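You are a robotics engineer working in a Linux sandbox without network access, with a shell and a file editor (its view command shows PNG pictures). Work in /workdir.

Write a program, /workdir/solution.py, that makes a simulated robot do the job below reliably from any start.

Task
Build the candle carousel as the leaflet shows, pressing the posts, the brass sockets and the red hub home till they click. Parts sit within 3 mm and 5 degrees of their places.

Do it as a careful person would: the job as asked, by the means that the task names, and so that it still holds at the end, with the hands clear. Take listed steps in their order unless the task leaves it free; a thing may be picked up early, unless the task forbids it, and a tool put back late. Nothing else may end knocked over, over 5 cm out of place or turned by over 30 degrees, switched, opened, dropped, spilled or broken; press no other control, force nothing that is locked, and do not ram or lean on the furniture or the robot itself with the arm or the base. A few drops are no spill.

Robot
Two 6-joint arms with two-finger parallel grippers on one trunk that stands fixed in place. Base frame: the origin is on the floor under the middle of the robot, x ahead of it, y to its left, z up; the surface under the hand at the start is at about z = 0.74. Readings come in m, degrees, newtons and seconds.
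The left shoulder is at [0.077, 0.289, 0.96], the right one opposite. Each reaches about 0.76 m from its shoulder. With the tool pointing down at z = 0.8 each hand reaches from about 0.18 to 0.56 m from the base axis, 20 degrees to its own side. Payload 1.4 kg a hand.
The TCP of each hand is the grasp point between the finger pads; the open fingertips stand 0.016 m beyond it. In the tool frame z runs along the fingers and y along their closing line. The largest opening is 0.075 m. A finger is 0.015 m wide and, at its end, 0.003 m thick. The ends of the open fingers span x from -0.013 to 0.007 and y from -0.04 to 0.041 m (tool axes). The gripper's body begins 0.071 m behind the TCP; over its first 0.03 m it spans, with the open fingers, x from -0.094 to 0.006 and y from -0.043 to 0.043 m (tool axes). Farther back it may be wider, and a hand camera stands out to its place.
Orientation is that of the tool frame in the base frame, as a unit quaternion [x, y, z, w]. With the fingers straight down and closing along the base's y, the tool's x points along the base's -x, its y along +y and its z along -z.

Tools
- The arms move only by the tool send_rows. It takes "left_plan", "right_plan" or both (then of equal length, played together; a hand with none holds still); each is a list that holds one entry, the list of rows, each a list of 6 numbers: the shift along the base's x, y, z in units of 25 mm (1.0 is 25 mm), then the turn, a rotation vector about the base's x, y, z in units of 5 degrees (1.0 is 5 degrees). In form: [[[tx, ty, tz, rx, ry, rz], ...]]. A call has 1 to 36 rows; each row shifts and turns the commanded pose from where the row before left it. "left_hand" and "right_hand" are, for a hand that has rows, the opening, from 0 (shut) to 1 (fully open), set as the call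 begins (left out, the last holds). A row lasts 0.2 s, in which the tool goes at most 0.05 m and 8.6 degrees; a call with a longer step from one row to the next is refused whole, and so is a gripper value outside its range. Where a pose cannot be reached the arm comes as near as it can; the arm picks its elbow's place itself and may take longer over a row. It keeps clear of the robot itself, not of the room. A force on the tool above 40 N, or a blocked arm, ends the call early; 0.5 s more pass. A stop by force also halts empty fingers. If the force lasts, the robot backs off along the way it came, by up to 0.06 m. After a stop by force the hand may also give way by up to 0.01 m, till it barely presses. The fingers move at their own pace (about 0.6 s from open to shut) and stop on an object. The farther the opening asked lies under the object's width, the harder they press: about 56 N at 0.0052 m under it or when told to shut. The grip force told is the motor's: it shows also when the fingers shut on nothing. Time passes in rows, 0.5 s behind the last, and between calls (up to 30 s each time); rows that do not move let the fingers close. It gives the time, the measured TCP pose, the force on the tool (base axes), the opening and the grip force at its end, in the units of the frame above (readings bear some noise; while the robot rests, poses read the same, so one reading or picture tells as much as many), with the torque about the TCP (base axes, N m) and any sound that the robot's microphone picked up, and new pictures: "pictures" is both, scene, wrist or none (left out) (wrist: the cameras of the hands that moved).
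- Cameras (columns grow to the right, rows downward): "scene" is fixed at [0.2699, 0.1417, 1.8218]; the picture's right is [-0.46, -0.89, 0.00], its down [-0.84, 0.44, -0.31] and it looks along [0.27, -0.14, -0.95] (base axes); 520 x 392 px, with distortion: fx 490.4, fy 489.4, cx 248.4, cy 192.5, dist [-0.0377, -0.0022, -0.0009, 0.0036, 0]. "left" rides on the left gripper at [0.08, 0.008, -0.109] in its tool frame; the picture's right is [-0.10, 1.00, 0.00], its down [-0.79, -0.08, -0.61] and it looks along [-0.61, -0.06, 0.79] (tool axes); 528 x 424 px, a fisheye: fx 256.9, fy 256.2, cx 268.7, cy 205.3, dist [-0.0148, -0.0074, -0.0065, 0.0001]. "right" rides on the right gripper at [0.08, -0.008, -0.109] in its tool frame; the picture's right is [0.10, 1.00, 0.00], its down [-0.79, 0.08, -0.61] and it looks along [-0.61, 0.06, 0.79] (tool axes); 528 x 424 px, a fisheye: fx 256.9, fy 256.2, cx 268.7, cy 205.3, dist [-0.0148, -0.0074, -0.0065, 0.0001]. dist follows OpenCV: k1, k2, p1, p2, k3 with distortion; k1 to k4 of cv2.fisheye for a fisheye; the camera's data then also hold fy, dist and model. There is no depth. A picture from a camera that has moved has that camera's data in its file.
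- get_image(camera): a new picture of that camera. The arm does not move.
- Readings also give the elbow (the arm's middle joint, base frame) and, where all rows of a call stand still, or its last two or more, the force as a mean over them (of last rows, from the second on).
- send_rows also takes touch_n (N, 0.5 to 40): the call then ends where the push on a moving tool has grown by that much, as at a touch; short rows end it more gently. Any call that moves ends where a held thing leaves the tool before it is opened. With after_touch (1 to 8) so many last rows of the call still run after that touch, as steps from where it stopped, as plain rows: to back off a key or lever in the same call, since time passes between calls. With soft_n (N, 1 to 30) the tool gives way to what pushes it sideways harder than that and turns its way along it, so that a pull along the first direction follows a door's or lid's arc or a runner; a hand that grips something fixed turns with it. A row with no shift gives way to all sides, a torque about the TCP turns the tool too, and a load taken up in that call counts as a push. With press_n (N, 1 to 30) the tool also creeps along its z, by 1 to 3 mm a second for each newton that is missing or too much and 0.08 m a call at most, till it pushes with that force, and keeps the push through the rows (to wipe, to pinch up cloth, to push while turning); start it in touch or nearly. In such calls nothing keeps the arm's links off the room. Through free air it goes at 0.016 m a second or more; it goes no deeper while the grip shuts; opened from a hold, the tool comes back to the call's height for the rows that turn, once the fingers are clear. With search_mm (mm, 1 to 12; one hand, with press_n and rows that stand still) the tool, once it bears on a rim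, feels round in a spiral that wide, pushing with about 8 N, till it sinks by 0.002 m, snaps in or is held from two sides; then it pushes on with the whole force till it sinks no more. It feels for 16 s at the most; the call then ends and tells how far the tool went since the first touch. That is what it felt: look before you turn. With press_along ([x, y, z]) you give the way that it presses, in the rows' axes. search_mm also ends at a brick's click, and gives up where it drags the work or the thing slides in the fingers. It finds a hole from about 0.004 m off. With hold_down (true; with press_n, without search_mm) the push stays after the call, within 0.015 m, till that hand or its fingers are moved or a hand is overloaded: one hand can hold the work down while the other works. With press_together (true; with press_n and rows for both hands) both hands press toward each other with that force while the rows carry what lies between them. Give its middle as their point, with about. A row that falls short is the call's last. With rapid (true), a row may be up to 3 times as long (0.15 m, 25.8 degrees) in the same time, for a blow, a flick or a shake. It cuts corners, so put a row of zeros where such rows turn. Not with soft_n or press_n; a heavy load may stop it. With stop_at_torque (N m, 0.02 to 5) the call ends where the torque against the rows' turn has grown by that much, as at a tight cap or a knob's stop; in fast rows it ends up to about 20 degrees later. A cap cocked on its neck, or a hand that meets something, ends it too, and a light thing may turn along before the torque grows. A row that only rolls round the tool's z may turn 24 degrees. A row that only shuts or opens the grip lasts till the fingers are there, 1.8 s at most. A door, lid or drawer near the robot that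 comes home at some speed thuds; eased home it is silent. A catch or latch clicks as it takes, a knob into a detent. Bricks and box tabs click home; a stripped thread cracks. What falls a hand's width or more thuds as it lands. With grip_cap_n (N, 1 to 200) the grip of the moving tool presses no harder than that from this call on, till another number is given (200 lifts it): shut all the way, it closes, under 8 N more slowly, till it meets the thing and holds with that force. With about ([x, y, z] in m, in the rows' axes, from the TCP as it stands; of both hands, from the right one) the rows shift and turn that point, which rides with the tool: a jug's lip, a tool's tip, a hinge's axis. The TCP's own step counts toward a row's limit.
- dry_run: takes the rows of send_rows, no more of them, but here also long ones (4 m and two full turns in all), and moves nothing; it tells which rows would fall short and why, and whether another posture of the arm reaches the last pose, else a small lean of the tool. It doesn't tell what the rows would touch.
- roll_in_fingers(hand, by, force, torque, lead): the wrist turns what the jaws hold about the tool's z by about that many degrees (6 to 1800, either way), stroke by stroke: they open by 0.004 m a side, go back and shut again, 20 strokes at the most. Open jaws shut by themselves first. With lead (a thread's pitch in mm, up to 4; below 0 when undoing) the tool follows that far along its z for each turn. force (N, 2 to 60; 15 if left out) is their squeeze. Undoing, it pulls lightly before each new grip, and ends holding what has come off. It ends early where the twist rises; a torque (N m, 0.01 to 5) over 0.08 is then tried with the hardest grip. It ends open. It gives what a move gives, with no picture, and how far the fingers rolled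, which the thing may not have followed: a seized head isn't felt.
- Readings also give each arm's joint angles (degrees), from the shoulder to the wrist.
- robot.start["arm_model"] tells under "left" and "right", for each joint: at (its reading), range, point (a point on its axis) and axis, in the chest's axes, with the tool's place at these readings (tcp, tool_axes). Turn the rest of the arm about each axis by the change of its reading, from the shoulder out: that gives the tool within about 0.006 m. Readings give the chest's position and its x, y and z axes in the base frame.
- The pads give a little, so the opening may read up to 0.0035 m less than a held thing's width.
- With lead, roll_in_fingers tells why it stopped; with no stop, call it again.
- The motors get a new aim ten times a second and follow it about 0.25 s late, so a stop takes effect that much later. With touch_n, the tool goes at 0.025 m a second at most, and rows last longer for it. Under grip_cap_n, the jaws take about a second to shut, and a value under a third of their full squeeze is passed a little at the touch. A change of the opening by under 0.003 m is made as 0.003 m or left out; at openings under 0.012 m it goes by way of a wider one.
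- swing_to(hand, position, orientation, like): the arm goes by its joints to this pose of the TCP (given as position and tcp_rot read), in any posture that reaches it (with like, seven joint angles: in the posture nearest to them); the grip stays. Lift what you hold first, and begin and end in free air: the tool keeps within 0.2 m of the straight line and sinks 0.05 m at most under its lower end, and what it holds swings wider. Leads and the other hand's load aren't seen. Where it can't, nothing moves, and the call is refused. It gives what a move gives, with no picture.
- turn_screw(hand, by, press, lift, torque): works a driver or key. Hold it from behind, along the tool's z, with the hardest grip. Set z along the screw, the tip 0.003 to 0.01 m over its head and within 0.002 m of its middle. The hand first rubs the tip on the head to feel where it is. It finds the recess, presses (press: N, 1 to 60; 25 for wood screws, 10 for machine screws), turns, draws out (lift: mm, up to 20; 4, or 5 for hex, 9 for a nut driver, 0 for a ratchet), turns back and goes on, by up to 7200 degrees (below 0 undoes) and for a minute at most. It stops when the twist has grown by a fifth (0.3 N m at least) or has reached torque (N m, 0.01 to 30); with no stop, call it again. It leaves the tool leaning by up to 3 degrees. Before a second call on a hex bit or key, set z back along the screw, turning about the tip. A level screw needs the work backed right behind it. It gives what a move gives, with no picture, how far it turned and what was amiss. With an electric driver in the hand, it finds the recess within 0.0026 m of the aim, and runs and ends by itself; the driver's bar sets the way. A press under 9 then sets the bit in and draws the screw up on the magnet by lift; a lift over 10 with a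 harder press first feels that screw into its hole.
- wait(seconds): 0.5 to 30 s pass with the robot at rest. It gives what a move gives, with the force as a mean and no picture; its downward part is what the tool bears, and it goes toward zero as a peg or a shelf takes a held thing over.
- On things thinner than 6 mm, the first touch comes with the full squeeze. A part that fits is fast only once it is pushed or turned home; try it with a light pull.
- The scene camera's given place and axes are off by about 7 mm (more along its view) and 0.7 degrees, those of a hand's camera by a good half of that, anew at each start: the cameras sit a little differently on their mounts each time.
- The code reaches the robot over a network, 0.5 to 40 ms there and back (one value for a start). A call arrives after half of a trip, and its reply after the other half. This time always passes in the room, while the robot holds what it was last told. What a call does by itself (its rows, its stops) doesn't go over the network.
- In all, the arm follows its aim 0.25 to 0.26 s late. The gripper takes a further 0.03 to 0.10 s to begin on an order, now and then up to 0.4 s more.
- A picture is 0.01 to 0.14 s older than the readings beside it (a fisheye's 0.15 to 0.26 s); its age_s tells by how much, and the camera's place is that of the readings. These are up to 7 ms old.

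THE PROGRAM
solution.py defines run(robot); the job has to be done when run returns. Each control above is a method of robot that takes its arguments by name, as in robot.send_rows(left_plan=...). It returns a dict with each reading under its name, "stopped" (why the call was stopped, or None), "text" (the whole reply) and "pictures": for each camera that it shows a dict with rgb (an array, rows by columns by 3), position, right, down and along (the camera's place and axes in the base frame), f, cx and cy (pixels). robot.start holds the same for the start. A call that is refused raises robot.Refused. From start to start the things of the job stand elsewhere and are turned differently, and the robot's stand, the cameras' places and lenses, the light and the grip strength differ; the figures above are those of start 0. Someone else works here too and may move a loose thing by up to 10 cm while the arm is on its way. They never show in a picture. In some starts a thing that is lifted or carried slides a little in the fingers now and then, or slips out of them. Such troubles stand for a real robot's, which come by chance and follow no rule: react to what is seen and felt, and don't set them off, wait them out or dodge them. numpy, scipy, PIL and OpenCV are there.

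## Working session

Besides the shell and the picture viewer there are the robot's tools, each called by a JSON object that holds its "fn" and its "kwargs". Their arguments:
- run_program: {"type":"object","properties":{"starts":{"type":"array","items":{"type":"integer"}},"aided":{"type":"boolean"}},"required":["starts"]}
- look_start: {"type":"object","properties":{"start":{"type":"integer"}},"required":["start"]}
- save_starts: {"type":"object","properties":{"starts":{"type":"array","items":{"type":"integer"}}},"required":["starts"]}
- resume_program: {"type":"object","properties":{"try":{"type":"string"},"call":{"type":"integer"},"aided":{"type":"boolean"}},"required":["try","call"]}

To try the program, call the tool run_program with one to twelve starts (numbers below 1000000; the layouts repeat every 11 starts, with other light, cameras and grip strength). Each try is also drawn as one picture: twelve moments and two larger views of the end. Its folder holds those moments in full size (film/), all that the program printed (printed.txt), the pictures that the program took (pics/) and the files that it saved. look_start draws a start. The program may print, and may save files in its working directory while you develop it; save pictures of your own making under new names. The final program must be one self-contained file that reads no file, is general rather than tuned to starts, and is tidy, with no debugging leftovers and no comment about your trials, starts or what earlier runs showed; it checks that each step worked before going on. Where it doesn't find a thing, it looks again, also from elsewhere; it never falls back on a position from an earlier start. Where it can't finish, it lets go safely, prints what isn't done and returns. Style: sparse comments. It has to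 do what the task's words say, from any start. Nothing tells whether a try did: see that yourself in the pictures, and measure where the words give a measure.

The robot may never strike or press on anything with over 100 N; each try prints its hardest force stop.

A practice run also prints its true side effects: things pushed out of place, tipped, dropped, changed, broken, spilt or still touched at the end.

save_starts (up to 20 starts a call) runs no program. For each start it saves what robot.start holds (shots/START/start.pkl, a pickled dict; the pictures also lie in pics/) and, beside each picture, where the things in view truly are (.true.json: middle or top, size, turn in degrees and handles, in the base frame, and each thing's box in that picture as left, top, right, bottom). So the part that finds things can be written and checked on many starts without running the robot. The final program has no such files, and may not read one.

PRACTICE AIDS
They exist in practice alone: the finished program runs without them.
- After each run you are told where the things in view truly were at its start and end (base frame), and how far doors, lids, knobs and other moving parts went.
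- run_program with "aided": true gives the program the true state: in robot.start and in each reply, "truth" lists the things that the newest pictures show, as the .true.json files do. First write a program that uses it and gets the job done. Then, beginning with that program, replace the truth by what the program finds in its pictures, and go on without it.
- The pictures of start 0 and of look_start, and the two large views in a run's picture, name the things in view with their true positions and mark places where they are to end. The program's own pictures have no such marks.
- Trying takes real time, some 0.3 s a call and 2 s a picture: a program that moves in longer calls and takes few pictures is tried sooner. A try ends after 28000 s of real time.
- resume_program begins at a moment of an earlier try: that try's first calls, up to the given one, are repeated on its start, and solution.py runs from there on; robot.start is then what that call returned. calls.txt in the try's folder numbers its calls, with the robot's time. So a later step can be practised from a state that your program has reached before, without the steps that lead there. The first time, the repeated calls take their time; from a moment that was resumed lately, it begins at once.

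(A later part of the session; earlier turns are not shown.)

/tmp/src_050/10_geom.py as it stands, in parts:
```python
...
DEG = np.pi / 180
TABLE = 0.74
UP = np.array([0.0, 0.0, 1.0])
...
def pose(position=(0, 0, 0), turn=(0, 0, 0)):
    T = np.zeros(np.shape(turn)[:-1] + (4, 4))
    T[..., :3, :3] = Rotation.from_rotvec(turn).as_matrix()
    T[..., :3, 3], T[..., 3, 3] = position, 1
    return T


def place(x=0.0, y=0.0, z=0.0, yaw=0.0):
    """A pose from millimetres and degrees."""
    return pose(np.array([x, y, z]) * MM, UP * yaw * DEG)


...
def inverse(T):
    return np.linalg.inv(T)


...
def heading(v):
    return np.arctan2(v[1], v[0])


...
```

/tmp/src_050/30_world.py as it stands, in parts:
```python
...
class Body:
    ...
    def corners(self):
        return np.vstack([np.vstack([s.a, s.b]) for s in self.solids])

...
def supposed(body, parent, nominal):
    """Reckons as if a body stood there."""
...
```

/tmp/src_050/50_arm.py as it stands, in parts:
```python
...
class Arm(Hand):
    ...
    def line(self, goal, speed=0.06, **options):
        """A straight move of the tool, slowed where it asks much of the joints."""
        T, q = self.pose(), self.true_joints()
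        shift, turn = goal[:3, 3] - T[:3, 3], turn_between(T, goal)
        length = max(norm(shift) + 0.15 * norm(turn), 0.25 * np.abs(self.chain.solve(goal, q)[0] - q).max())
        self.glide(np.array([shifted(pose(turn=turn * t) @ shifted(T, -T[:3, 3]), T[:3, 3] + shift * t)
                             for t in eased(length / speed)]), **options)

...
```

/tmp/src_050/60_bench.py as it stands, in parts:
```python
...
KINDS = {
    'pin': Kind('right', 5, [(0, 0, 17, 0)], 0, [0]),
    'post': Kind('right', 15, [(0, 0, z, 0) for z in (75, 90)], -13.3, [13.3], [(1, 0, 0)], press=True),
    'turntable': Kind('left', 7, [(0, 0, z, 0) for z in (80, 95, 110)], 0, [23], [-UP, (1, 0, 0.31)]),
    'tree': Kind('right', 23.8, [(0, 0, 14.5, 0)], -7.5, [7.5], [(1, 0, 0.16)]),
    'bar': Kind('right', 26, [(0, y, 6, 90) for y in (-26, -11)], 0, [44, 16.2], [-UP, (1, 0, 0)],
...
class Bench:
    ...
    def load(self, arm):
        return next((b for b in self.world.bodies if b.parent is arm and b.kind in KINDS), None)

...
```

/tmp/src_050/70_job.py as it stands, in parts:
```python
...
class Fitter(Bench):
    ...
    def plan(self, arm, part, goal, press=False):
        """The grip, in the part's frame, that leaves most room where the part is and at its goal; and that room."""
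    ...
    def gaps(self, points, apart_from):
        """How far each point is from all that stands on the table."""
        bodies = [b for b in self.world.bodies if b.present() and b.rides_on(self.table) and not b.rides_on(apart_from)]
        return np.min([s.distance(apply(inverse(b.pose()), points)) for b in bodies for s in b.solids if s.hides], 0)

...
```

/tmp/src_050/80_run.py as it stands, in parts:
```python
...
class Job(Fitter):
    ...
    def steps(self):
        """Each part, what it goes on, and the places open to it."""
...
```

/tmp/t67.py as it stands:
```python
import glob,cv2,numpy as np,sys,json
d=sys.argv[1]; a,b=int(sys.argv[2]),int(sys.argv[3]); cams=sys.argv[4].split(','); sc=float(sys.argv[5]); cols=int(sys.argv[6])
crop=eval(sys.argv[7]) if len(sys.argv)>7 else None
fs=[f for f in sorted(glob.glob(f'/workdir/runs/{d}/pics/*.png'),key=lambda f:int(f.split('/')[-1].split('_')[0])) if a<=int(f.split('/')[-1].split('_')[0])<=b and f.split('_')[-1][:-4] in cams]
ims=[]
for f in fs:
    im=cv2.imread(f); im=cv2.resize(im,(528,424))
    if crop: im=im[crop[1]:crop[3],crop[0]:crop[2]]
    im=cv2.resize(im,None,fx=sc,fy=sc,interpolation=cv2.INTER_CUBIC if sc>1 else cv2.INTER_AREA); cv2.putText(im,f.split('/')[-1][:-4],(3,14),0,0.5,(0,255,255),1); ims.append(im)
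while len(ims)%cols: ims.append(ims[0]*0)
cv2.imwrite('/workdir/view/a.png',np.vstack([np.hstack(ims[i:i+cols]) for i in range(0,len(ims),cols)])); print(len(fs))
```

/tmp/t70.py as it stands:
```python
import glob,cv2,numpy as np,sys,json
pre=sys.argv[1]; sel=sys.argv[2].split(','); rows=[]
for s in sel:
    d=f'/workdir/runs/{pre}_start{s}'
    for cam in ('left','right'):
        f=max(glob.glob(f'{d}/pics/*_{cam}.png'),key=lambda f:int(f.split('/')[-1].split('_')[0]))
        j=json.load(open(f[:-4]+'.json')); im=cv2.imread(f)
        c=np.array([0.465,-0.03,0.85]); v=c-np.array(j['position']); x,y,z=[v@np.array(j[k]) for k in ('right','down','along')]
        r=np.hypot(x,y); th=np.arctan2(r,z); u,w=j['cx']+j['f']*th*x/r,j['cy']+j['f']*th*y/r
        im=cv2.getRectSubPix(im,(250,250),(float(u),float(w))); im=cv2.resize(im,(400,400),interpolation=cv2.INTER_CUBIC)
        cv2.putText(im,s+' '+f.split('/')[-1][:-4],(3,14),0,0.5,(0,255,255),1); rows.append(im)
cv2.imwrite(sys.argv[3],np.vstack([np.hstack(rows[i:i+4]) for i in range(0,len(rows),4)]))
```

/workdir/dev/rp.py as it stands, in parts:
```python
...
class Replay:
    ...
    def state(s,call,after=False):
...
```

View /workdir/view/a.png

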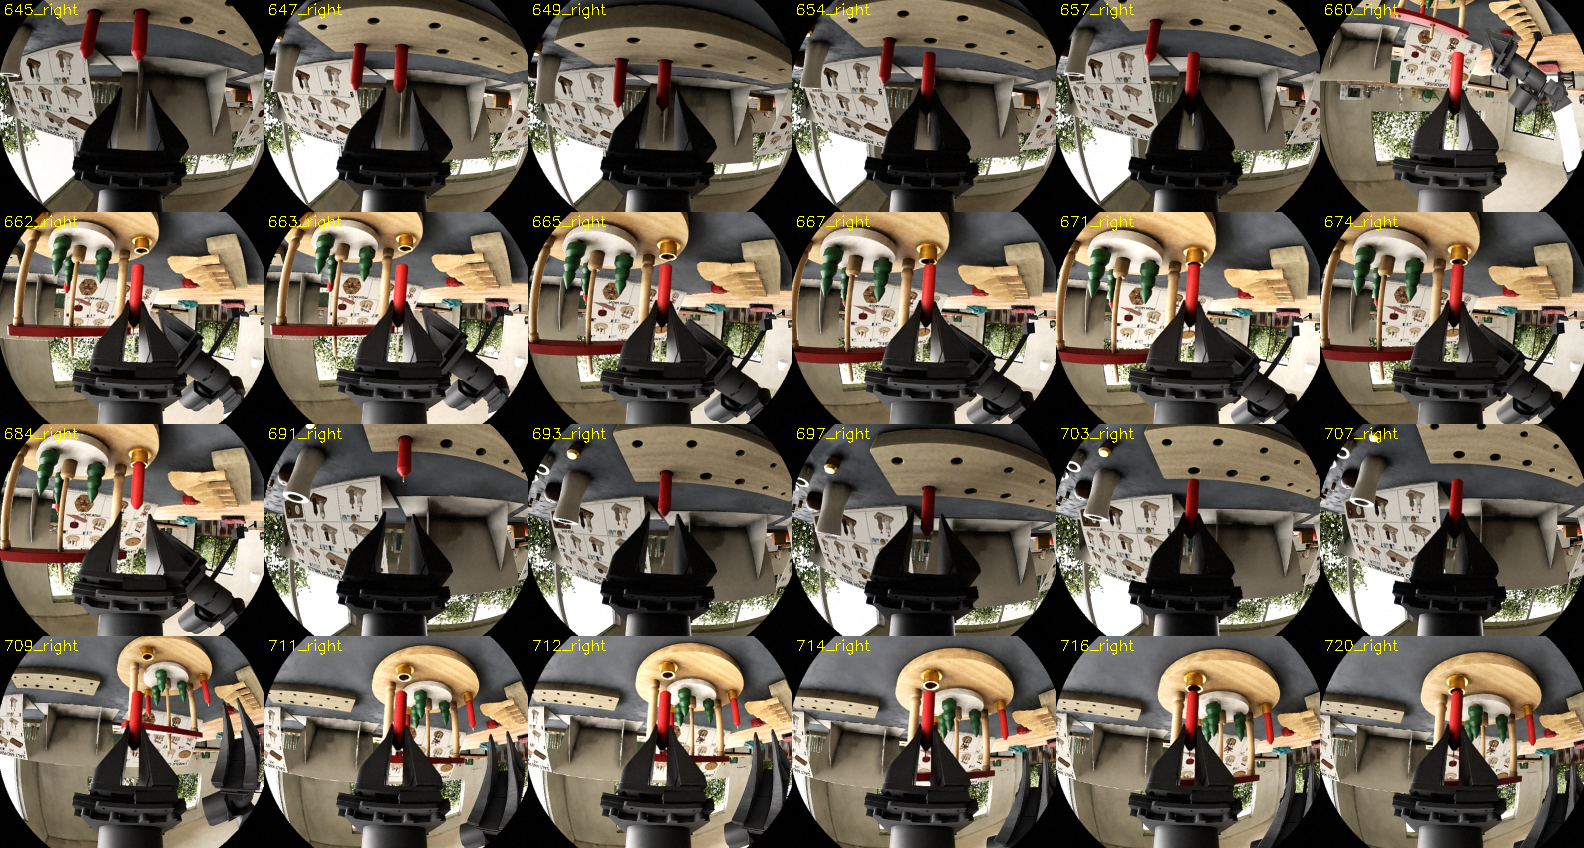

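```bash
cd /workdir; python3 /tmp/t67.py 051_start501 735 790 right,left 0.42 7; cp view/a.png view/r501.png; python3 /tmp/t67.py 051_start503 462 540 right 0.42 7; cp view/a.png view/r503a.png; python3 /tmp/t67.py 051_start508 715 800 right 0.42 7; cp view/a.png view/r508.png
```

```text
19
22
4
```

View /workdir/view/r501.png

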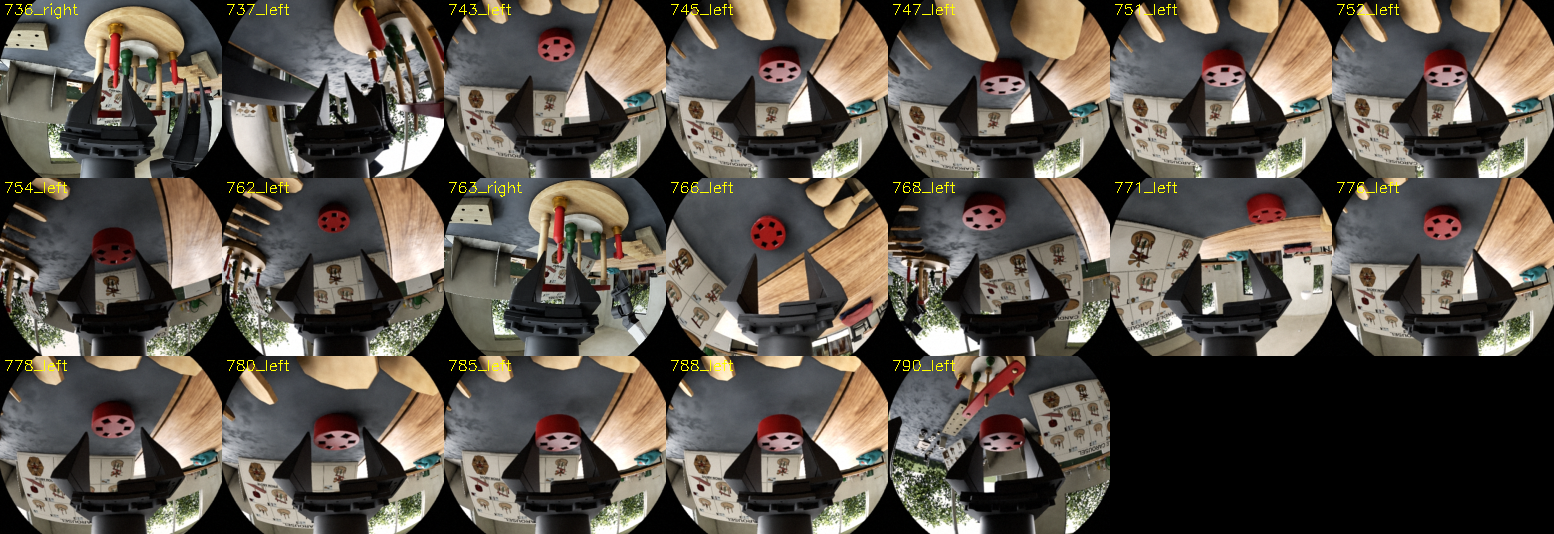

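View /workdir/view/r503a.png

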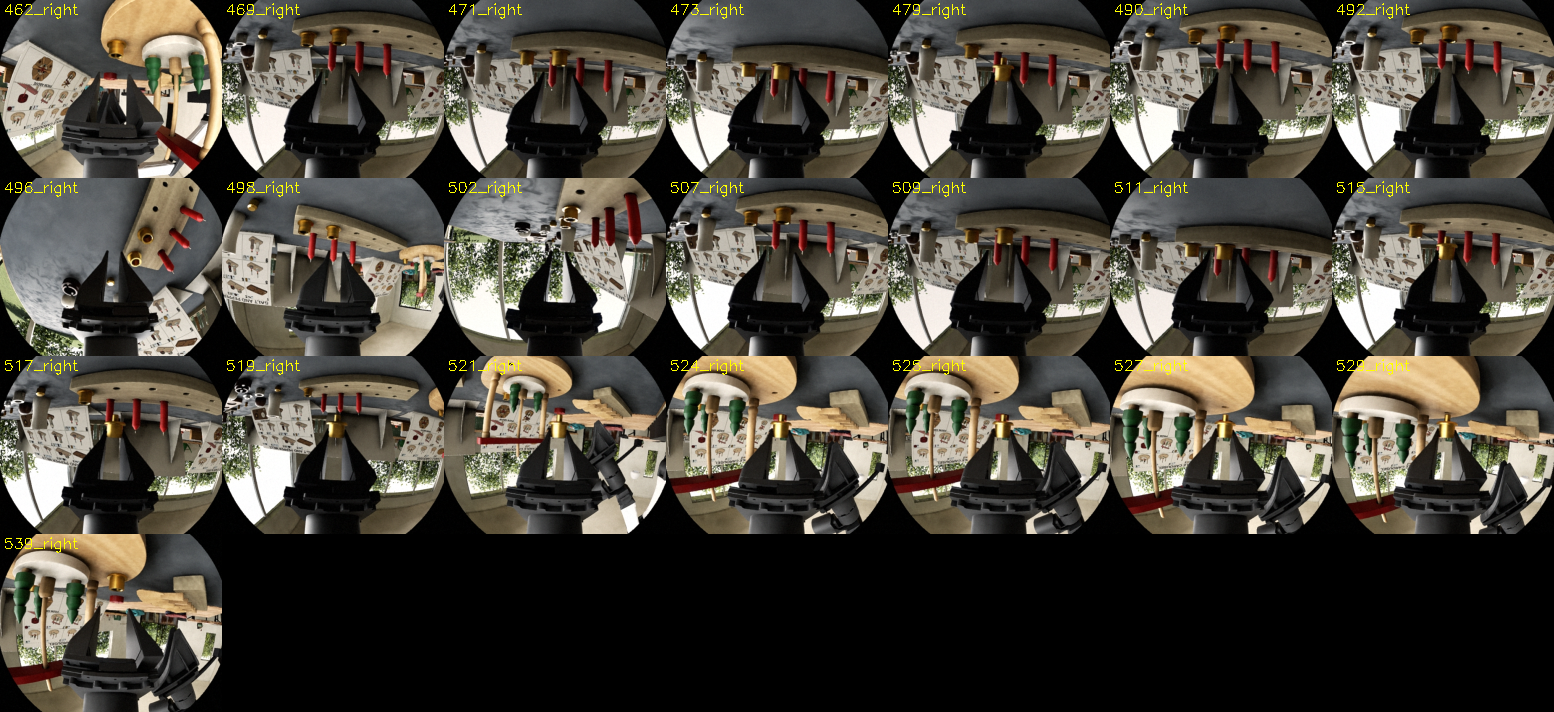

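View /workdir/view/r508.png

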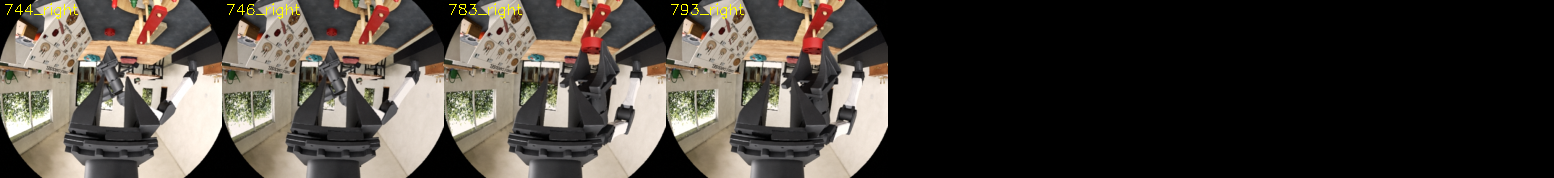

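```bash
cd /workdir; python3 /tmp/t67.py 051_start508 715 785 left 0.42 7; cp view/a.png view/r1.png; python3 /tmp/t67.py 051_start503 735 790 left 0.42 7; cp view/a.png view/r2.png; python3 /tmp/t67.py 051_start505 150 215 left 0.42 7; cp view/a.png view/r3.png; python3 -c "
import cv2,numpy as np
cv2.imwrite('view/a.png',np.vstack([np.pad(cv2.imread(f'view/r{i}.png'),((0,10),(0,0),(0,0)),constant_values=255) for i in (1,2,3)]))"; python3 /tmp/t70.py 051 505,505 view/tmp.png; python3 - <<'E'
import cv2,glob,numpy as np
fs=[f for f in sorted(glob.glob('/workdir/runs/051_start505/pics/*_right.png'),key=lambda f:int(f.split('/')[-1].split('_')[0])) if 615<=int(f.split('/')[-1].split('_')[0])<=644]
print([f.split('/')[-1] for f in fs])
ims=[cv2.resize(cv2.imread(f)[0:280,120:400],(400,400),interpolation=cv2.INTER_CUBIC) for f in fs[-3:]+['/workdir/runs/051_start505/pics/1138_right.png']]
cv2.imwrite('/workdir/view/c.png',np.hstack(ims))
E
```

```text
20
12
17
['618_right.png', '621_right.png', '624_right.png', '629_right.png', '639_right.png']
```

View /workdir/view/a.png

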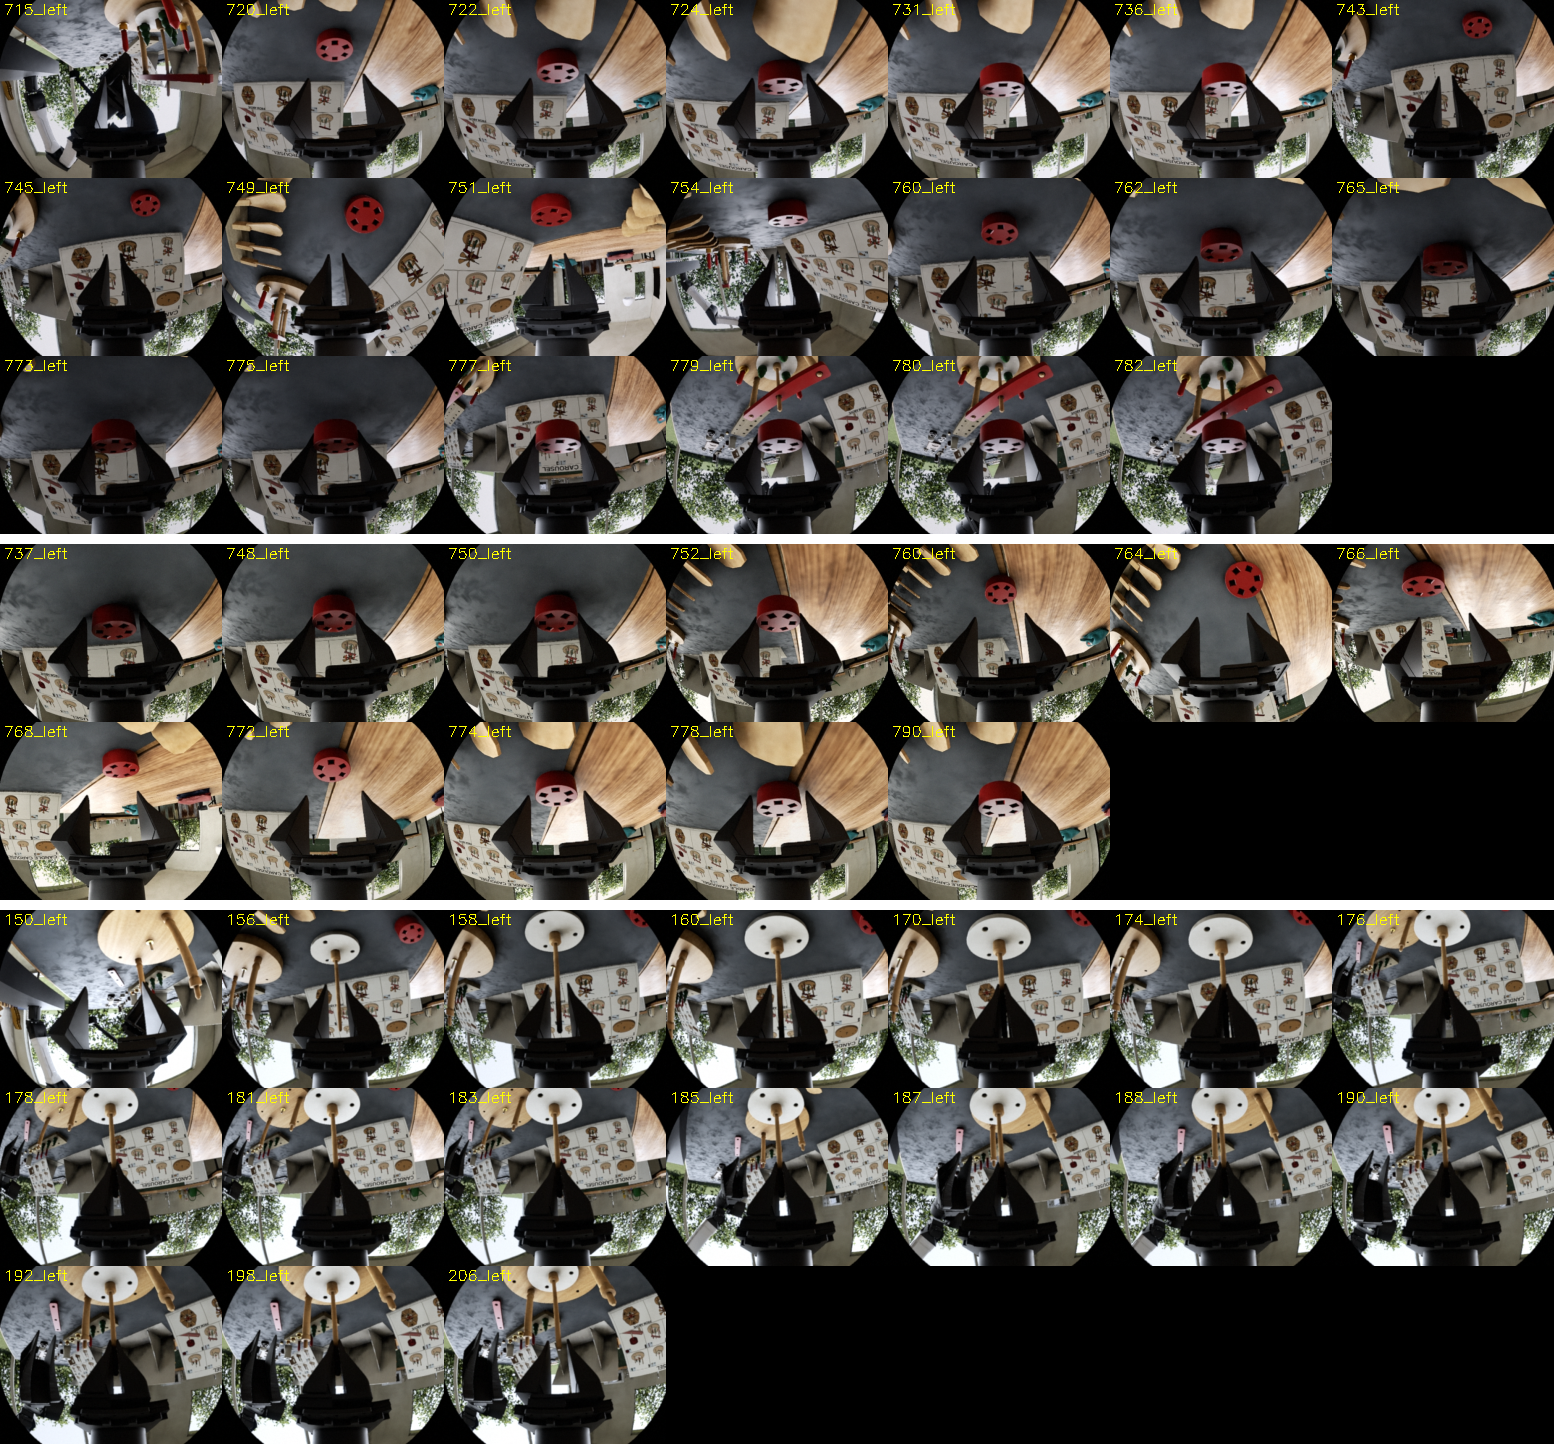

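View /workdir/view/c.png

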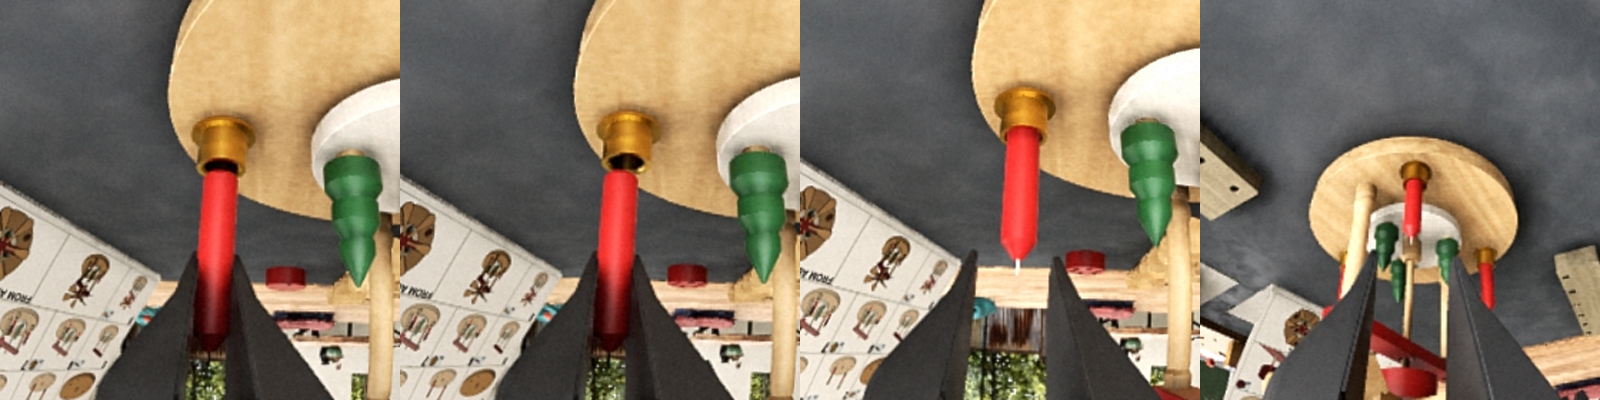

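```bash
cd /workdir; grep -n "TABLE\b" src/*.py | head -20; grep -n "fence" src/*.py | head -20; grep -n "USUAL_AREA" -A6 src/60_bench.py | head -30; python3 - <<'E'
import cv2,numpy as np,json
ims=[]
for s,n in ((503,'762'),(501,'764'),(500,'000'),(504,'000'),(506,'000'),(510,'000')):
    f=f'/workdir/runs/051_start{s}/pics/{n}_scene'
    j=json.load(open(f+'.json')); im=cv2.imread(f+'.png')
    R=np.array([j['right'],j['down'],j['along']]); K=np.array([[j['f'],0,j['cx']],[0,j['fy'],j['cy']],[0,0,1]])
    def pr(P): return cv2.projectPoints((np.array(P,float)-j['position'])@R.T,np.zeros(3),np.zeros(3),K,np.array(j['dist']))[0].reshape(-1,2)
    for y,c in ((0.42,(0,255,0)),(0.46,(0,255,255)),(0.5,(0,0,255))):
        p=pr([(0.32,y,0.74),(0.6,y,0.74)]); cv2.line(im,tuple(p[0].astype(int)),tuple(p[1].astype(int)),c,1)
    p=pr([(0.32,-0.42,0.74),(0.58,-0.42,0.74),(0.58,0.42,0.74),(0.32,0.42,0.74)]); cv2.polylines(im,[p.astype(np.int32)],True,(0,255,0),1)
    cv2.putText(im,str(s),(3,14),0,0.5,(0,255,255),1); ims.append(im)
cv2.imwrite('/workdir/view/a.png',np.vstack([np.hstack(ims[:3]),np.hstack(ims[3:])]))
E
```

```text
src/10_geom.py:18:TABLE = 0.74
src/40_see.py:43:        points = np.c_[x.ravel(), y.ravel(), np.full(x.size, TABLE)]
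src/40_see.py:296:    points = points * [1, 1, 0] + UP * TABLE
src/40_see.py:299:        if T is not None and T[2, 2] > 0.99 and T[2, 3] < TABLE + 0.04:
src/50_arm.py:239:    def clearance(self, q, width=None, cap=0.03, floor=TABLE):
src/60_bench.py:32:WHOLE_TABLE = (0.18, 0.8, -0.6, 0.6)
src/60_bench.py:61:        self.table = Body(world, 'table', (), None, pose((0.5, 0, TABLE)), spread(0, 1.5, 0.1, 0))
src/60_bench.py:190:            region, turns = WHOLE_TABLE, np.arange(-180, 180, 4) if thing.kind in USUAL_TURNS else turns
src/80_run.py:117:        points = np.array([(x, y, TABLE) for x in np.arange(0.32, 0.6, 0.02) for y in np.arange(-0.42, 0.43, 0.02)])
src/80_run.py:137:        tools = shifted(T @ grip, np.outer(TABLE - np.minimum(lowest, hand_lowest), UP))
src/60_bench.py:63:        self.fence = Body(world, 'fence', [box(None, (700, 900), (-700, 600), (740, 1020)),
src/70_job.py:64:            with left_out(part, self.fence):
src/70_job.py:385:                with supposed(base, self.table, self.level(end)), left_out(handle, self.fence):
src/70_job.py:433:            with left_out(self.fence):
30:USUAL_AREA = {'base': (0.3, 0.66, -0.22, 0.14), 'tray': (0.4, 0.7, -0.52, -0.18), 'rack': (0.18, 0.55, 0.08, 0.42),
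31-              'turntable': (0.38, 0.72, 0.0, 0.36), 'hub': (0.36, 0.7, 0.12, 0.47), 'bar': (0.24, 0.56, -0.48, -0.1)}
32-WHOLE_TABLE = (0.18, 0.8, -0.6, 0.6)
33-USUAL_TURNS = {'tray': np.arange(-42, 43, 3), 'rack': np.arange(-51, 52, 3), 'bar': np.arange(-90, 90, 5)}
34-HOLE_PERIOD = {'base': 360, 'turntable': 120, 'hub': 60}
35-VIEWS = [('right', 0.33, -0.25, 10, 25), ('left', 0.33, 0.25, -10, 25), ('right', 0.43, -0.36, -10, 25),
36-         ('left', 0.43, 0.27, 10, 25), ('right', 0.40, -0.13, 40, 15), ('left', 0.40, 0.14, -40, 15),
--
65:        self.things = {kind: Body(world, kind, shapes[kind], self.table, sd=np.zeros(6)) for kind in USUAL_AREA}
66-        self.missing = list(self.things.values())
67-        for thing in self.missing:
68-            thing.known = False
69-        self.base, self.turntable, self.hub = (self.things[k] for k in ('base', 'turntable', 'hub'))
70-        self.pin = Body(world, 'pin', shapes['pin'], self.base, place(z=26), np.zeros(6))
71-        self.stock = {kind: [Body(world, kind, shapes[kind], self.things['tray'], place(*p), spread(0.4, 0.3, 0.7, 0))
--
91:        return body.kind in USUAL_AREA and body.parent is self.table and upright > 0.99 and height < 0.006
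92-
93-    def load(self, arm):
94-        return next((b for b in self.world.bodies if b.parent is arm and b.kind in KINDS), None)
95-
96-    def lose(self, part):
97-        """Forgets a part, all but the place where it was last."""
--
188:        region, turns = USUAL_AREA[thing.kind], USUAL_TURNS.get(thing.kind, [0])
189-        if self.thorough:
190-            region, turns = WHOLE_TABLE, np.arange(-180, 180, 4) if thing.kind in USUAL_TURNS else turns
191-        if thing.known:
192-            region = last[[0, 0, 1, 1], 3] + [-0.14, 0.14, -0.14, 0.14]
193-            turns = [heading(last[:3, 0]) / DEG] if thing.kind in HOLE_PERIOD else turns
```

View /workdir/view/a.png

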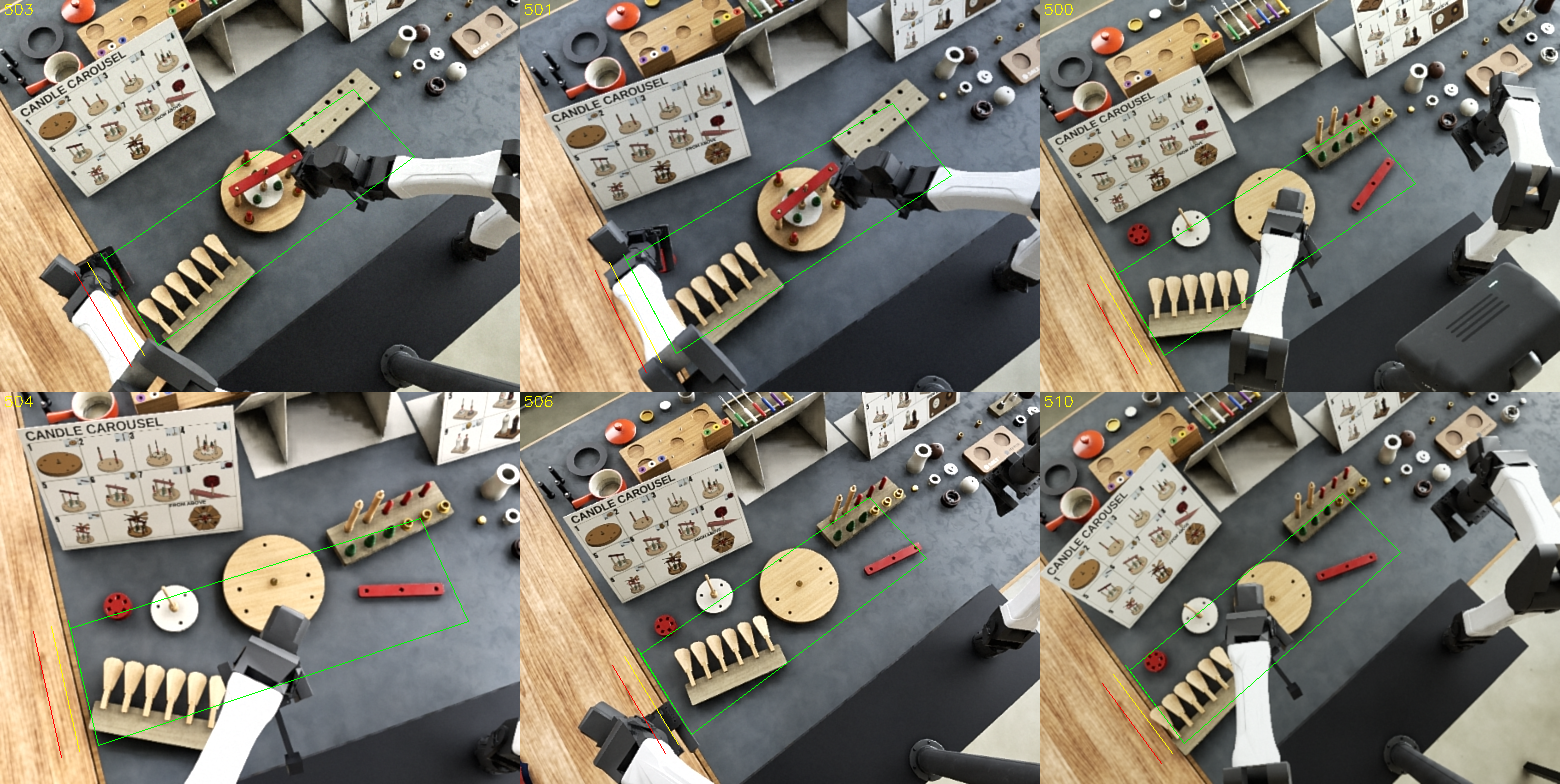

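```bash
cd /workdir; cat > /tmp/t71.py <<'E'
import cv2,numpy as np,json
def load(n):
    f=f'/workdir/runs/051_start503/pics/{n}'; return json.load(open(f+'.json')),cv2.imread(f+'.png')
def warp(n,z):
    j,im=load(n); x,y=np.meshgrid(np.arange(0.40,0.70,0.001),np.arange(0.60,0.28,-0.001))
    v=np.stack([x,y,x*0+z],-1)-j['position']; a,b,c=[v@np.array(j[k]) for k in('right','down','along')]
    r=np.hypot(a,b); t=np.arctan2(r,c); k=j['dist']; t=t*(1+k[0]*t**2+k[1]*t**4+k[2]*t**6+k[3]*t**8)
    return cv2.remap(im,(j['cx']+j['f']*t*a/r).astype('f4'),(j['cy']+j['fy']*t*b/r).astype('f4'),cv2.INTER_CUBIC)
ns=['760_left','764_left','766_left','768_left','772_left']
for n in ns: print(n,load(n)[0]['position'])
top=np.hstack([warp(n,0.74) for n in ns])
bot=np.hstack([cv2.resize(load(n)[1],(500,402)) for n in ('764_left','766_left','768_left')])
cv2.imwrite('/workdir/view/a.png',np.vstack([top[:,:1500],bot]))
E
python3 /tmp/t71.py
```

```text
760_left [0.3545, 0.4535, 0.9083]
764_left [0.4541, 0.4072, 0.9176]
766_left [0.3763, 0.4894, 0.8438]
768_left [0.3794, 0.3146, 0.8435]
772_left [0.3673, 0.4033, 0.8766]
```

View /workdir/view/a.png

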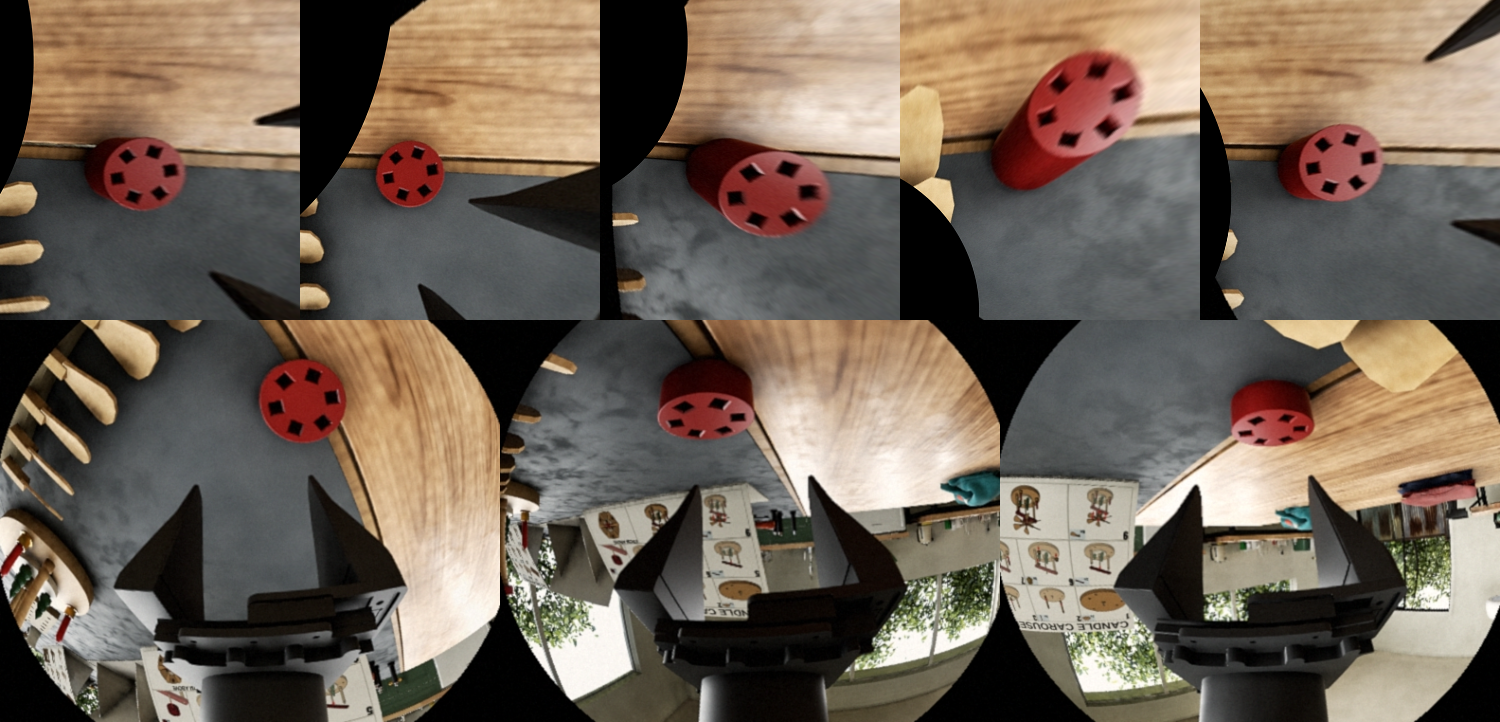

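```bash
cd /workdir/dev; ls; cat /tmp/t68.py | head -40; ls ../runs/047_start123; sed -n 60,66p ../src/60_bench.py
```

```text
an1.py
an2.py
an3.py
an4.py
an5.py
an6.py
col.py
ed.py
exp2.py
exp3.py
exp4.py
exp5.py
exp6.py
exp_base.py
final.py
geo.py
gfit.py
kin.py
lib.py
mk.sh
n.sh
rec.pkl
rect.py
res.py
rp.py
sfm.py
t1.py
t10.py
t11.py
t12.py
t13.py
t14.py
t15.py
t16.py
t17.py
t18.py
t19.py
t2.py
t20.py
t21.py
t22.py
t23.py
t24.py
t25.py
t26.py
t27.py
t28.py
t29.py
t3.py
t30.py
t31.py
t32.py
t4.py
t40.py
t41.py
t42.py
t43.py
t44.py
t45.py
t46.py
t47.py
t48.py
t49.py
t5.py
t50.py
t51.py
t52.py
t53.py
t54.py
t55.py
t56.py
t57.py
t58.py
t59.py
t6.py
t60.py
t61.py
t62.py
t63.py
t64.py
t65.py
t7.py
t8.py
t9.py
v1.py
v2.py
v3.py
v4.py
vw.py
wrap.py
import glob,re
n=0
for d in sorted(glob.glob('/workdir/runs/0[2-4]*')):
    try: L=[l.rstrip('\n') for l in open(d+'/notes.txt') if '  fit' not in l[:12] and ' guess ' not in l and ' find ' not in l]
    except: continue
    if int(d.split('/')[-1][:3])<28: continue
    steps=[i for i,l in enumerate(L) if ' STEP ' in l]+[len(L)]
    for a,b in zip(steps,steps[1:]):
        S=L[a:b]
        kind=S[0].split()[3]
        if kind not in('socket','post','hub') or any('INJECT' in l for l in S): continue
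        n+=1
        pl=[i for i,l in enumerate(S) if ' placed ' in l]
        tr=[l for l in S if 'TROUBLE' in l]
        if len(pl)>1 or tr:
            out=[]
            for l in S:
                w=l.split()
                if w[1] in('dip','wiggle','pushed','down','seated'): out.append(w[1][:3]+w[4].rstrip(']'))
                if w[1]=='placed': out.append('PL z%s (%s)'%(w[-1].rstrip(']'),w[9]))
                if w[1]=='TROUBLE': out.append('T:'+' '.join(w[2:])[:34].replace('stopped in row','row'))
                if w[1]=='width': out.append('grip')
                if w[1]=='push': out.append('p'+('!' if w[-1]=='True' else ''))
            print(d.split('/')[-1],kind,' '.join(out)[:330])
print(n)
calls.txt
ck.pkl
disc.pkl
film
film.png
live.txt
log.pkl
notes.txt
pics
printed.txt
snap.pkl
solution.py
state.pkl
        self.cameras = {'scene': scene, **{side: arm.camera for side, arm in self.arms.items()}}
        self.table = Body(world, 'table', (), None, pose((0.5, 0, TABLE)), spread(0, 1.5, 0.1, 0))
        Body(world, 'trunk', [box(None, (100, 172), (-520, 520), (740, 835))])
        self.fence = Body(world, 'fence', [box(None, (700, 900), (-700, 600), (740, 1020)),
                                           box(None, (400, 900), (-900, -545), (740, 835))])
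        self.things = {kind: Body(world, kind, shapes[kind], self.table, sd=np.zeros(6)) for kind in USUAL_AREA}
        self.missing = list(self.things.values())
```

```bash
cd /workdir/dev; cat rp.py | head -60; cat t63.py | head -40; cat mk.sh
```

```text
from lib import *
class Replay:
    def __init__(s,run):
        run=sorted(glob.glob(f'/workdir/runs/{run}*'))[0].split('/')[-1]
        s.run=run; s.L=load(run); s.S=pickle.load(open(f'/workdir/runs/{run}/state.pkl','rb')); s.snap=pickle.load(open(f'/workdir/runs/{run}/snap.pkl','rb'))
        fs=[f for f in sorted(glob.glob(f'/workdir/runs/{run}/pics/*.png'),key=lambda f:int(f.split('/')[-1].split('_')[0])) if not f.split('/')[-1].startswith('000')]
        s.files={}
        fs=fs[::-1]
        for i,(n,k,r) in list(enumerate(s.L))[:0:-1]:
            for c in r.get('pictures',{}):
                f=next((f for f in fs if f.endswith(c+'.png')),None)
                if f: fs.remove(f); s.files[i]=(c,f)
        class R: start=s.L[0][2]
        s.job=Job(R)
    def rgb(s,call): return np.array(Image.open(s.files[call][1]).convert('RGB'))
    def state(s,call,after=False):
        st=[t for t in s.S if t[0]<=call][-1] if after else next(t for t in s.S if t[0]>=call)
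        n,cam,bodies,x,P,B,H,bal=st[:8]; W=s.job.world; W.focus=st[8] if len(st)>8 else np.zeros(3)
        if after: H=next(t for t in s.S if t[0]>=call)[6]
        W.x=(st[9] if after and len(st)>9 else x).copy(); W.P=None if P is None else P.astype(float)
        if len(B)==len(W.bodies)-1:
            B=[(None if p is None else p+(p>=10),nom,kn) for p,nom,kn in B]; B.insert(10,(None,np.eye(4),True)); bodies=[i+(i>=10) for i in bodies]
        for b,(p,nom,kn) in zip(W.bodies,B): b.parent=None if p is None else W.bodies[p]; b.nominal=nom; b.known=kn
        for h,(q,play,w) in zip([b for b in W.bodies if b.kind=='hand'],H): h.q,h.play,h.width=q,play,w; h.fingers[0].nominal=pose((0,-w/2,0)); h.fingers[1].nominal=pose((0,w/2,0))
        return [W.bodies[i] for i in bodies]
    def shot(s,call):
        c,f=s.files[call]; p=dict(s.L[call][2]['pictures'][c],rgb=s.rgb(call)); cam=s.job.cameras[c]
        st=next((t for t in s.S if s.job.world.bodies[t[1]] is cam),None)
        if st: cam.balance=st[7]
        return Shot(cam,p)
    def fitted(s,call,scale=1,last=True):
        im=cv2.resize(s.rgb(call),None,fx=scale,fy=scale,interpolation=cv2.INTER_CUBIC)
        for n,cam,label,uv,wt,plain in s.snap:
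            if n==call:
                for u,a,pl in zip(uv,wt,plain):
                    cv2.circle(im,tuple(int(v) for v in np.round((u+0.5)*scale-0.5)),1 if scale>2 else 0,(0,255,255) if a>0.5 else (0,0,255) if pl else (255,0,255),-1)
        return im
# table colour in the first pictures of each camera
from rp import *
import sys
np.set_printoptions(precision=2,suppress=True,linewidth=200)
seen=set(); rows=[]
for d in sorted(glob.glob('/workdir/runs/03*'))[::-1]:
    st=d.split('start')[-1]
    if st in seen or not st.isdigit(): continue
    try: R=Replay(d.split('/')[-1])
    except Exception as e: continue
    if R.L[1][0]=='': continue
    seen.add(st)
    for cam in ('left','right','scene'):
        calls=[i for i,(c,f) in sorted(R.files.items()) if c==cam]
        if not calls: continue
        try: R.state(calls[0]); sh=R.shot(calls[0])
        except Exception as e: continue
        rgb=cv2.GaussianBlur(sh.lens['rgb'].astype(np.float32),(0,0),0.6)
        x, y = np.meshgrid(np.linspace(0.25, 0.6, 40), np.linspace(-0.5, 0.35, 80)); P=np.c_[x.ravel(), y.ravel(), np.full(x.size, TABLE)]
        uv, ok = sh.project(P); ok&=~trace(sh.world,sh.camera,sh.camera.pose()[:3,3],P,True)[0]
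        c=lookup(rgb,uv)[ok]; rows.append((st,cam,c,sh.camera.balance))
pickle.dump(rows,open('/tmp/tc.pkl','wb')); print(len(rows))
cd /workdir; cat src/[1-9]*.py $@ dev/wrap.py > solution.py; python3 -c "import solution"
```

```bash
cd /workdir/dev; export OMP_NUM_THREADS=1; cat > /tmp/t72.py <<'E'
from rp import *
np.set_printoptions(precision=0,suppress=True,linewidth=200)
def spot(job,arm,part,top):
    points = np.array([(x, y, TABLE) for x in np.arange(0.32, 0.6, 0.02) for y in np.arange(-0.42, top, 0.02)])
    spans = [(points - a.chain.points[0]).T for a in (arm, job.arms[KINDS[part.kind].side])]
    strain = [abs(np.hypot(*s[:2]) - 0.38) + 0.4 * np.maximum(abs(heading(s)) - 35 * DEG, 0) for s in spans]
    wanted = 0.06 + np.ptp(part.corners(), axis=0).max() / 2
    g=job.gaps(points + UP * 0.01, part); i=(np.minimum(g, wanted) - 0.3 * np.max(strain, 0)).argmax()
    return points[i],g[i]
for s in range(123,134):
    R=Replay(f'047_start{s}'); ck=pickle.load(open(f'/workdir/runs/{R.run}/ck.pkl','rb')); job=R.job
    for idx in (2,13,14,17):
        n=next(n for n,c in ck.items() if c['done']==idx); R.state(n+1); job.missing=[]
        part=job.steps()[idx][0]; arm=job.arms['left']; out=[]
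        for top in (0.43,0.39,0.37):
            p,g=spot(job,arm,part,top); txt=f'{p[:2]*1000} g{g*1000:3.0f}'
            if idx==13:
                with supposed(part,job.table,inverse(job.table.pose())@pose(p)): txt+=' room %.1f'%(1000*job.plan(arm,part,job.turntable.pose()@place(0,0,153.5),True)[1])
            out.append(txt)
        print(s,part.kind,part.pose()[:2,3]*1000,' | '.join(out))
E
PYTHONPATH=.:$PYTHONPATH python3 /tmp/t72.py 2>&1 | grep -v '^plan'
```

```text
123 turntable [624. 172.] [580. 140.] g103 | [580. 140.] g103 | [580. 140.] g103
123 hub [579. 356.] [580. 260.] g 90 room 9.5 | [580. 260.] g 90 room 9.5 | [580. 260.] g 90 room 9.5
123 vane [374. 141.] [580. 140.] g104 | [580. 140.] g104 | [580. 140.] g104
123 vane [390. 276.] [500. 180.] g111 | [500. 180.] g111 | [500. 180.] g111
124 turntable [556. 152.] [580. 180.] g127 | [580. 180.] g127 | [580. 180.] g127
124 hub [634. 346.] [540. 180.] g 88 room 9.5 | [540. 180.] g 88 room 9.5 | [540. 180.] g 88 room 9.5
124 vane [349. 175.] [580. 300.] g114 | [580. 300.] g114 | [580. 300.] g114
124 vane [365. 309.] [480. 200.] g118 | [480. 200.] g118 | [480. 200.] g118
125 turntable [573. 161.] [580. 200.] g112 | [580. 200.] g112 | [580. 200.] g112
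125 hub [550. 338.] [540. 360.] g 88 room 9.5 | [540. 360.] g 88 room 9.5 | [540. 360.] g 88 room 9.5
125 vane [366. 183.] [560. 420.] g113 | [560. 380.] g110 | [560. 360.] g108
125 vane [355. 318.] [480. 240.] g109 | [480. 240.] g109 | [480. 240.] g109
126 turntable [573. 190.] [560. 200.] g111 | [560. 200.] g111 | [560. 200.] g111
126 hub [637. 318.] [520. 180.] g 92 room 9.5 | [520. 180.] g 92 room 9.5 | [520. 180.] g 92 room 9.5
126 vane [304. 188.] [560. 200.] g119 | [560. 200.] g119 | [560. 200.] g119
126 vane [368. 305.] [420. 180.] g 90 | [420. 180.] g 90 | [420. 180.] g 90
127 turntable [590. 193.] [580. 220.] g116 | [580. 220.] g116 | [580. 220.] g116
127 hub [519. 364.] [540. 340.] g 89 room 9.5 | [540. 340.] g 89 room 9.5 | [540. 340.] g 89 room 9.5
127 vane [369. 150.] [560. 380.] g114 | [560. 380.] g114 | [560. 360.] g112
127 vane [355. 284.] [500. 220.] g112 | [500. 220.] g112 | [500. 220.] g112
128 turntable [593. 159.] [340. 100.] g 57 | [340. 100.] g 57 | [340. 100.] g 57
128 hub [587. 343.] [340. 100.] g 57 room 9.1 | [340. 100.] g 57 room 9.1 | [340. 100.] g 57 room 9.1
128 vane [409. 170.] [340. 100.] g 57 | [340. 100.] g 57 | [340. 100.] g 57
128 vane [423. 304.] [540. 200.] g118 | [540. 200.] g118 | [540. 200.] g118
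129 turntable [552. 179.] [540. 420.] g120 | [520. 380.] g101 | [520. 360.] g 89
129 hub [616. 290.] [500. 420.] g 90 room 9.5 | [520. 320.] g 92 room 9.5 | [520. 320.] g 92 room 9.5
129 vane [352. 157.] [540. 340.] g115 | [540. 340.] g115 | [540. 340.] g115
129 vane [329. 290.] [460. 220.] g108 | [460. 220.] g108 | [460. 220.] g108
130 turntable [539. 189.] [500. 200.] g 94 | [500. 200.] g 94 | [500. 200.] g 94
130 hub [580. 306.] [500. 200.] g 92 room 9.5 | [500. 200.] g 92 room 9.5 | [500. 200.] g 92 room 9.5
130 vane [274. 184.] [520. 200.] g110 | [520. 200.] g110 | [520. 200.] g110
130 vane [334. 304.] [420. 180.] g 90 | [420. 180.] g 90 | [420. 180.] g 90
131 turntable [552. 166.] [580. 180.] g129 | [580. 180.] g129 | [580. 180.] g129
131 hub [517. 325.] [520. 420.] g 88 room 9.4 | [540. 280.] g 89 room 9.4 | [540. 280.] g 89 room 9.4
131 vane [342. 124.] [560. 220.] g112 | [560. 220.] g112 | [560. 220.] g112
131 vane [350. 259.] [460. 180.] g101 | [460. 180.] g101 | [460. 180.] g101
132 turntable [602. 156.] [480. 420.] g 73 | [580. 100.] g101 | [580. 100.] g101
132 hub [608. 315.] [480. 420.] g 73 room 9.4 | [580. 160.] g 88 room 9.4 | [580. 160.] g 88 room 9.4
132 vane [377. 120.] [480. 420.] g 72 | [580. 120.] g 97 | [580. 120.] g 97
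132 vane [407. 252.] [500. 140.] g103 | [500. 140.] g103 | [500. 140.] g103
133 turntable [561. 167.] [580. 220.] g106 | [580. 220.] g106 | [580. 220.] g106
133 hub [561. 354.] [520. 380.] g 93 room 9.5 | [520. 380.] g 93 room 9.5 | [520. 360.] g 88 room 9.5
133 vane [386. 145.] [540. 380.] g112 | [540. 380.] g112 | [560. 320.] g115
133 vane [348. 274.] [500. 220.] g121 | [500. 220.] g121 | [500. 220.] g121
```

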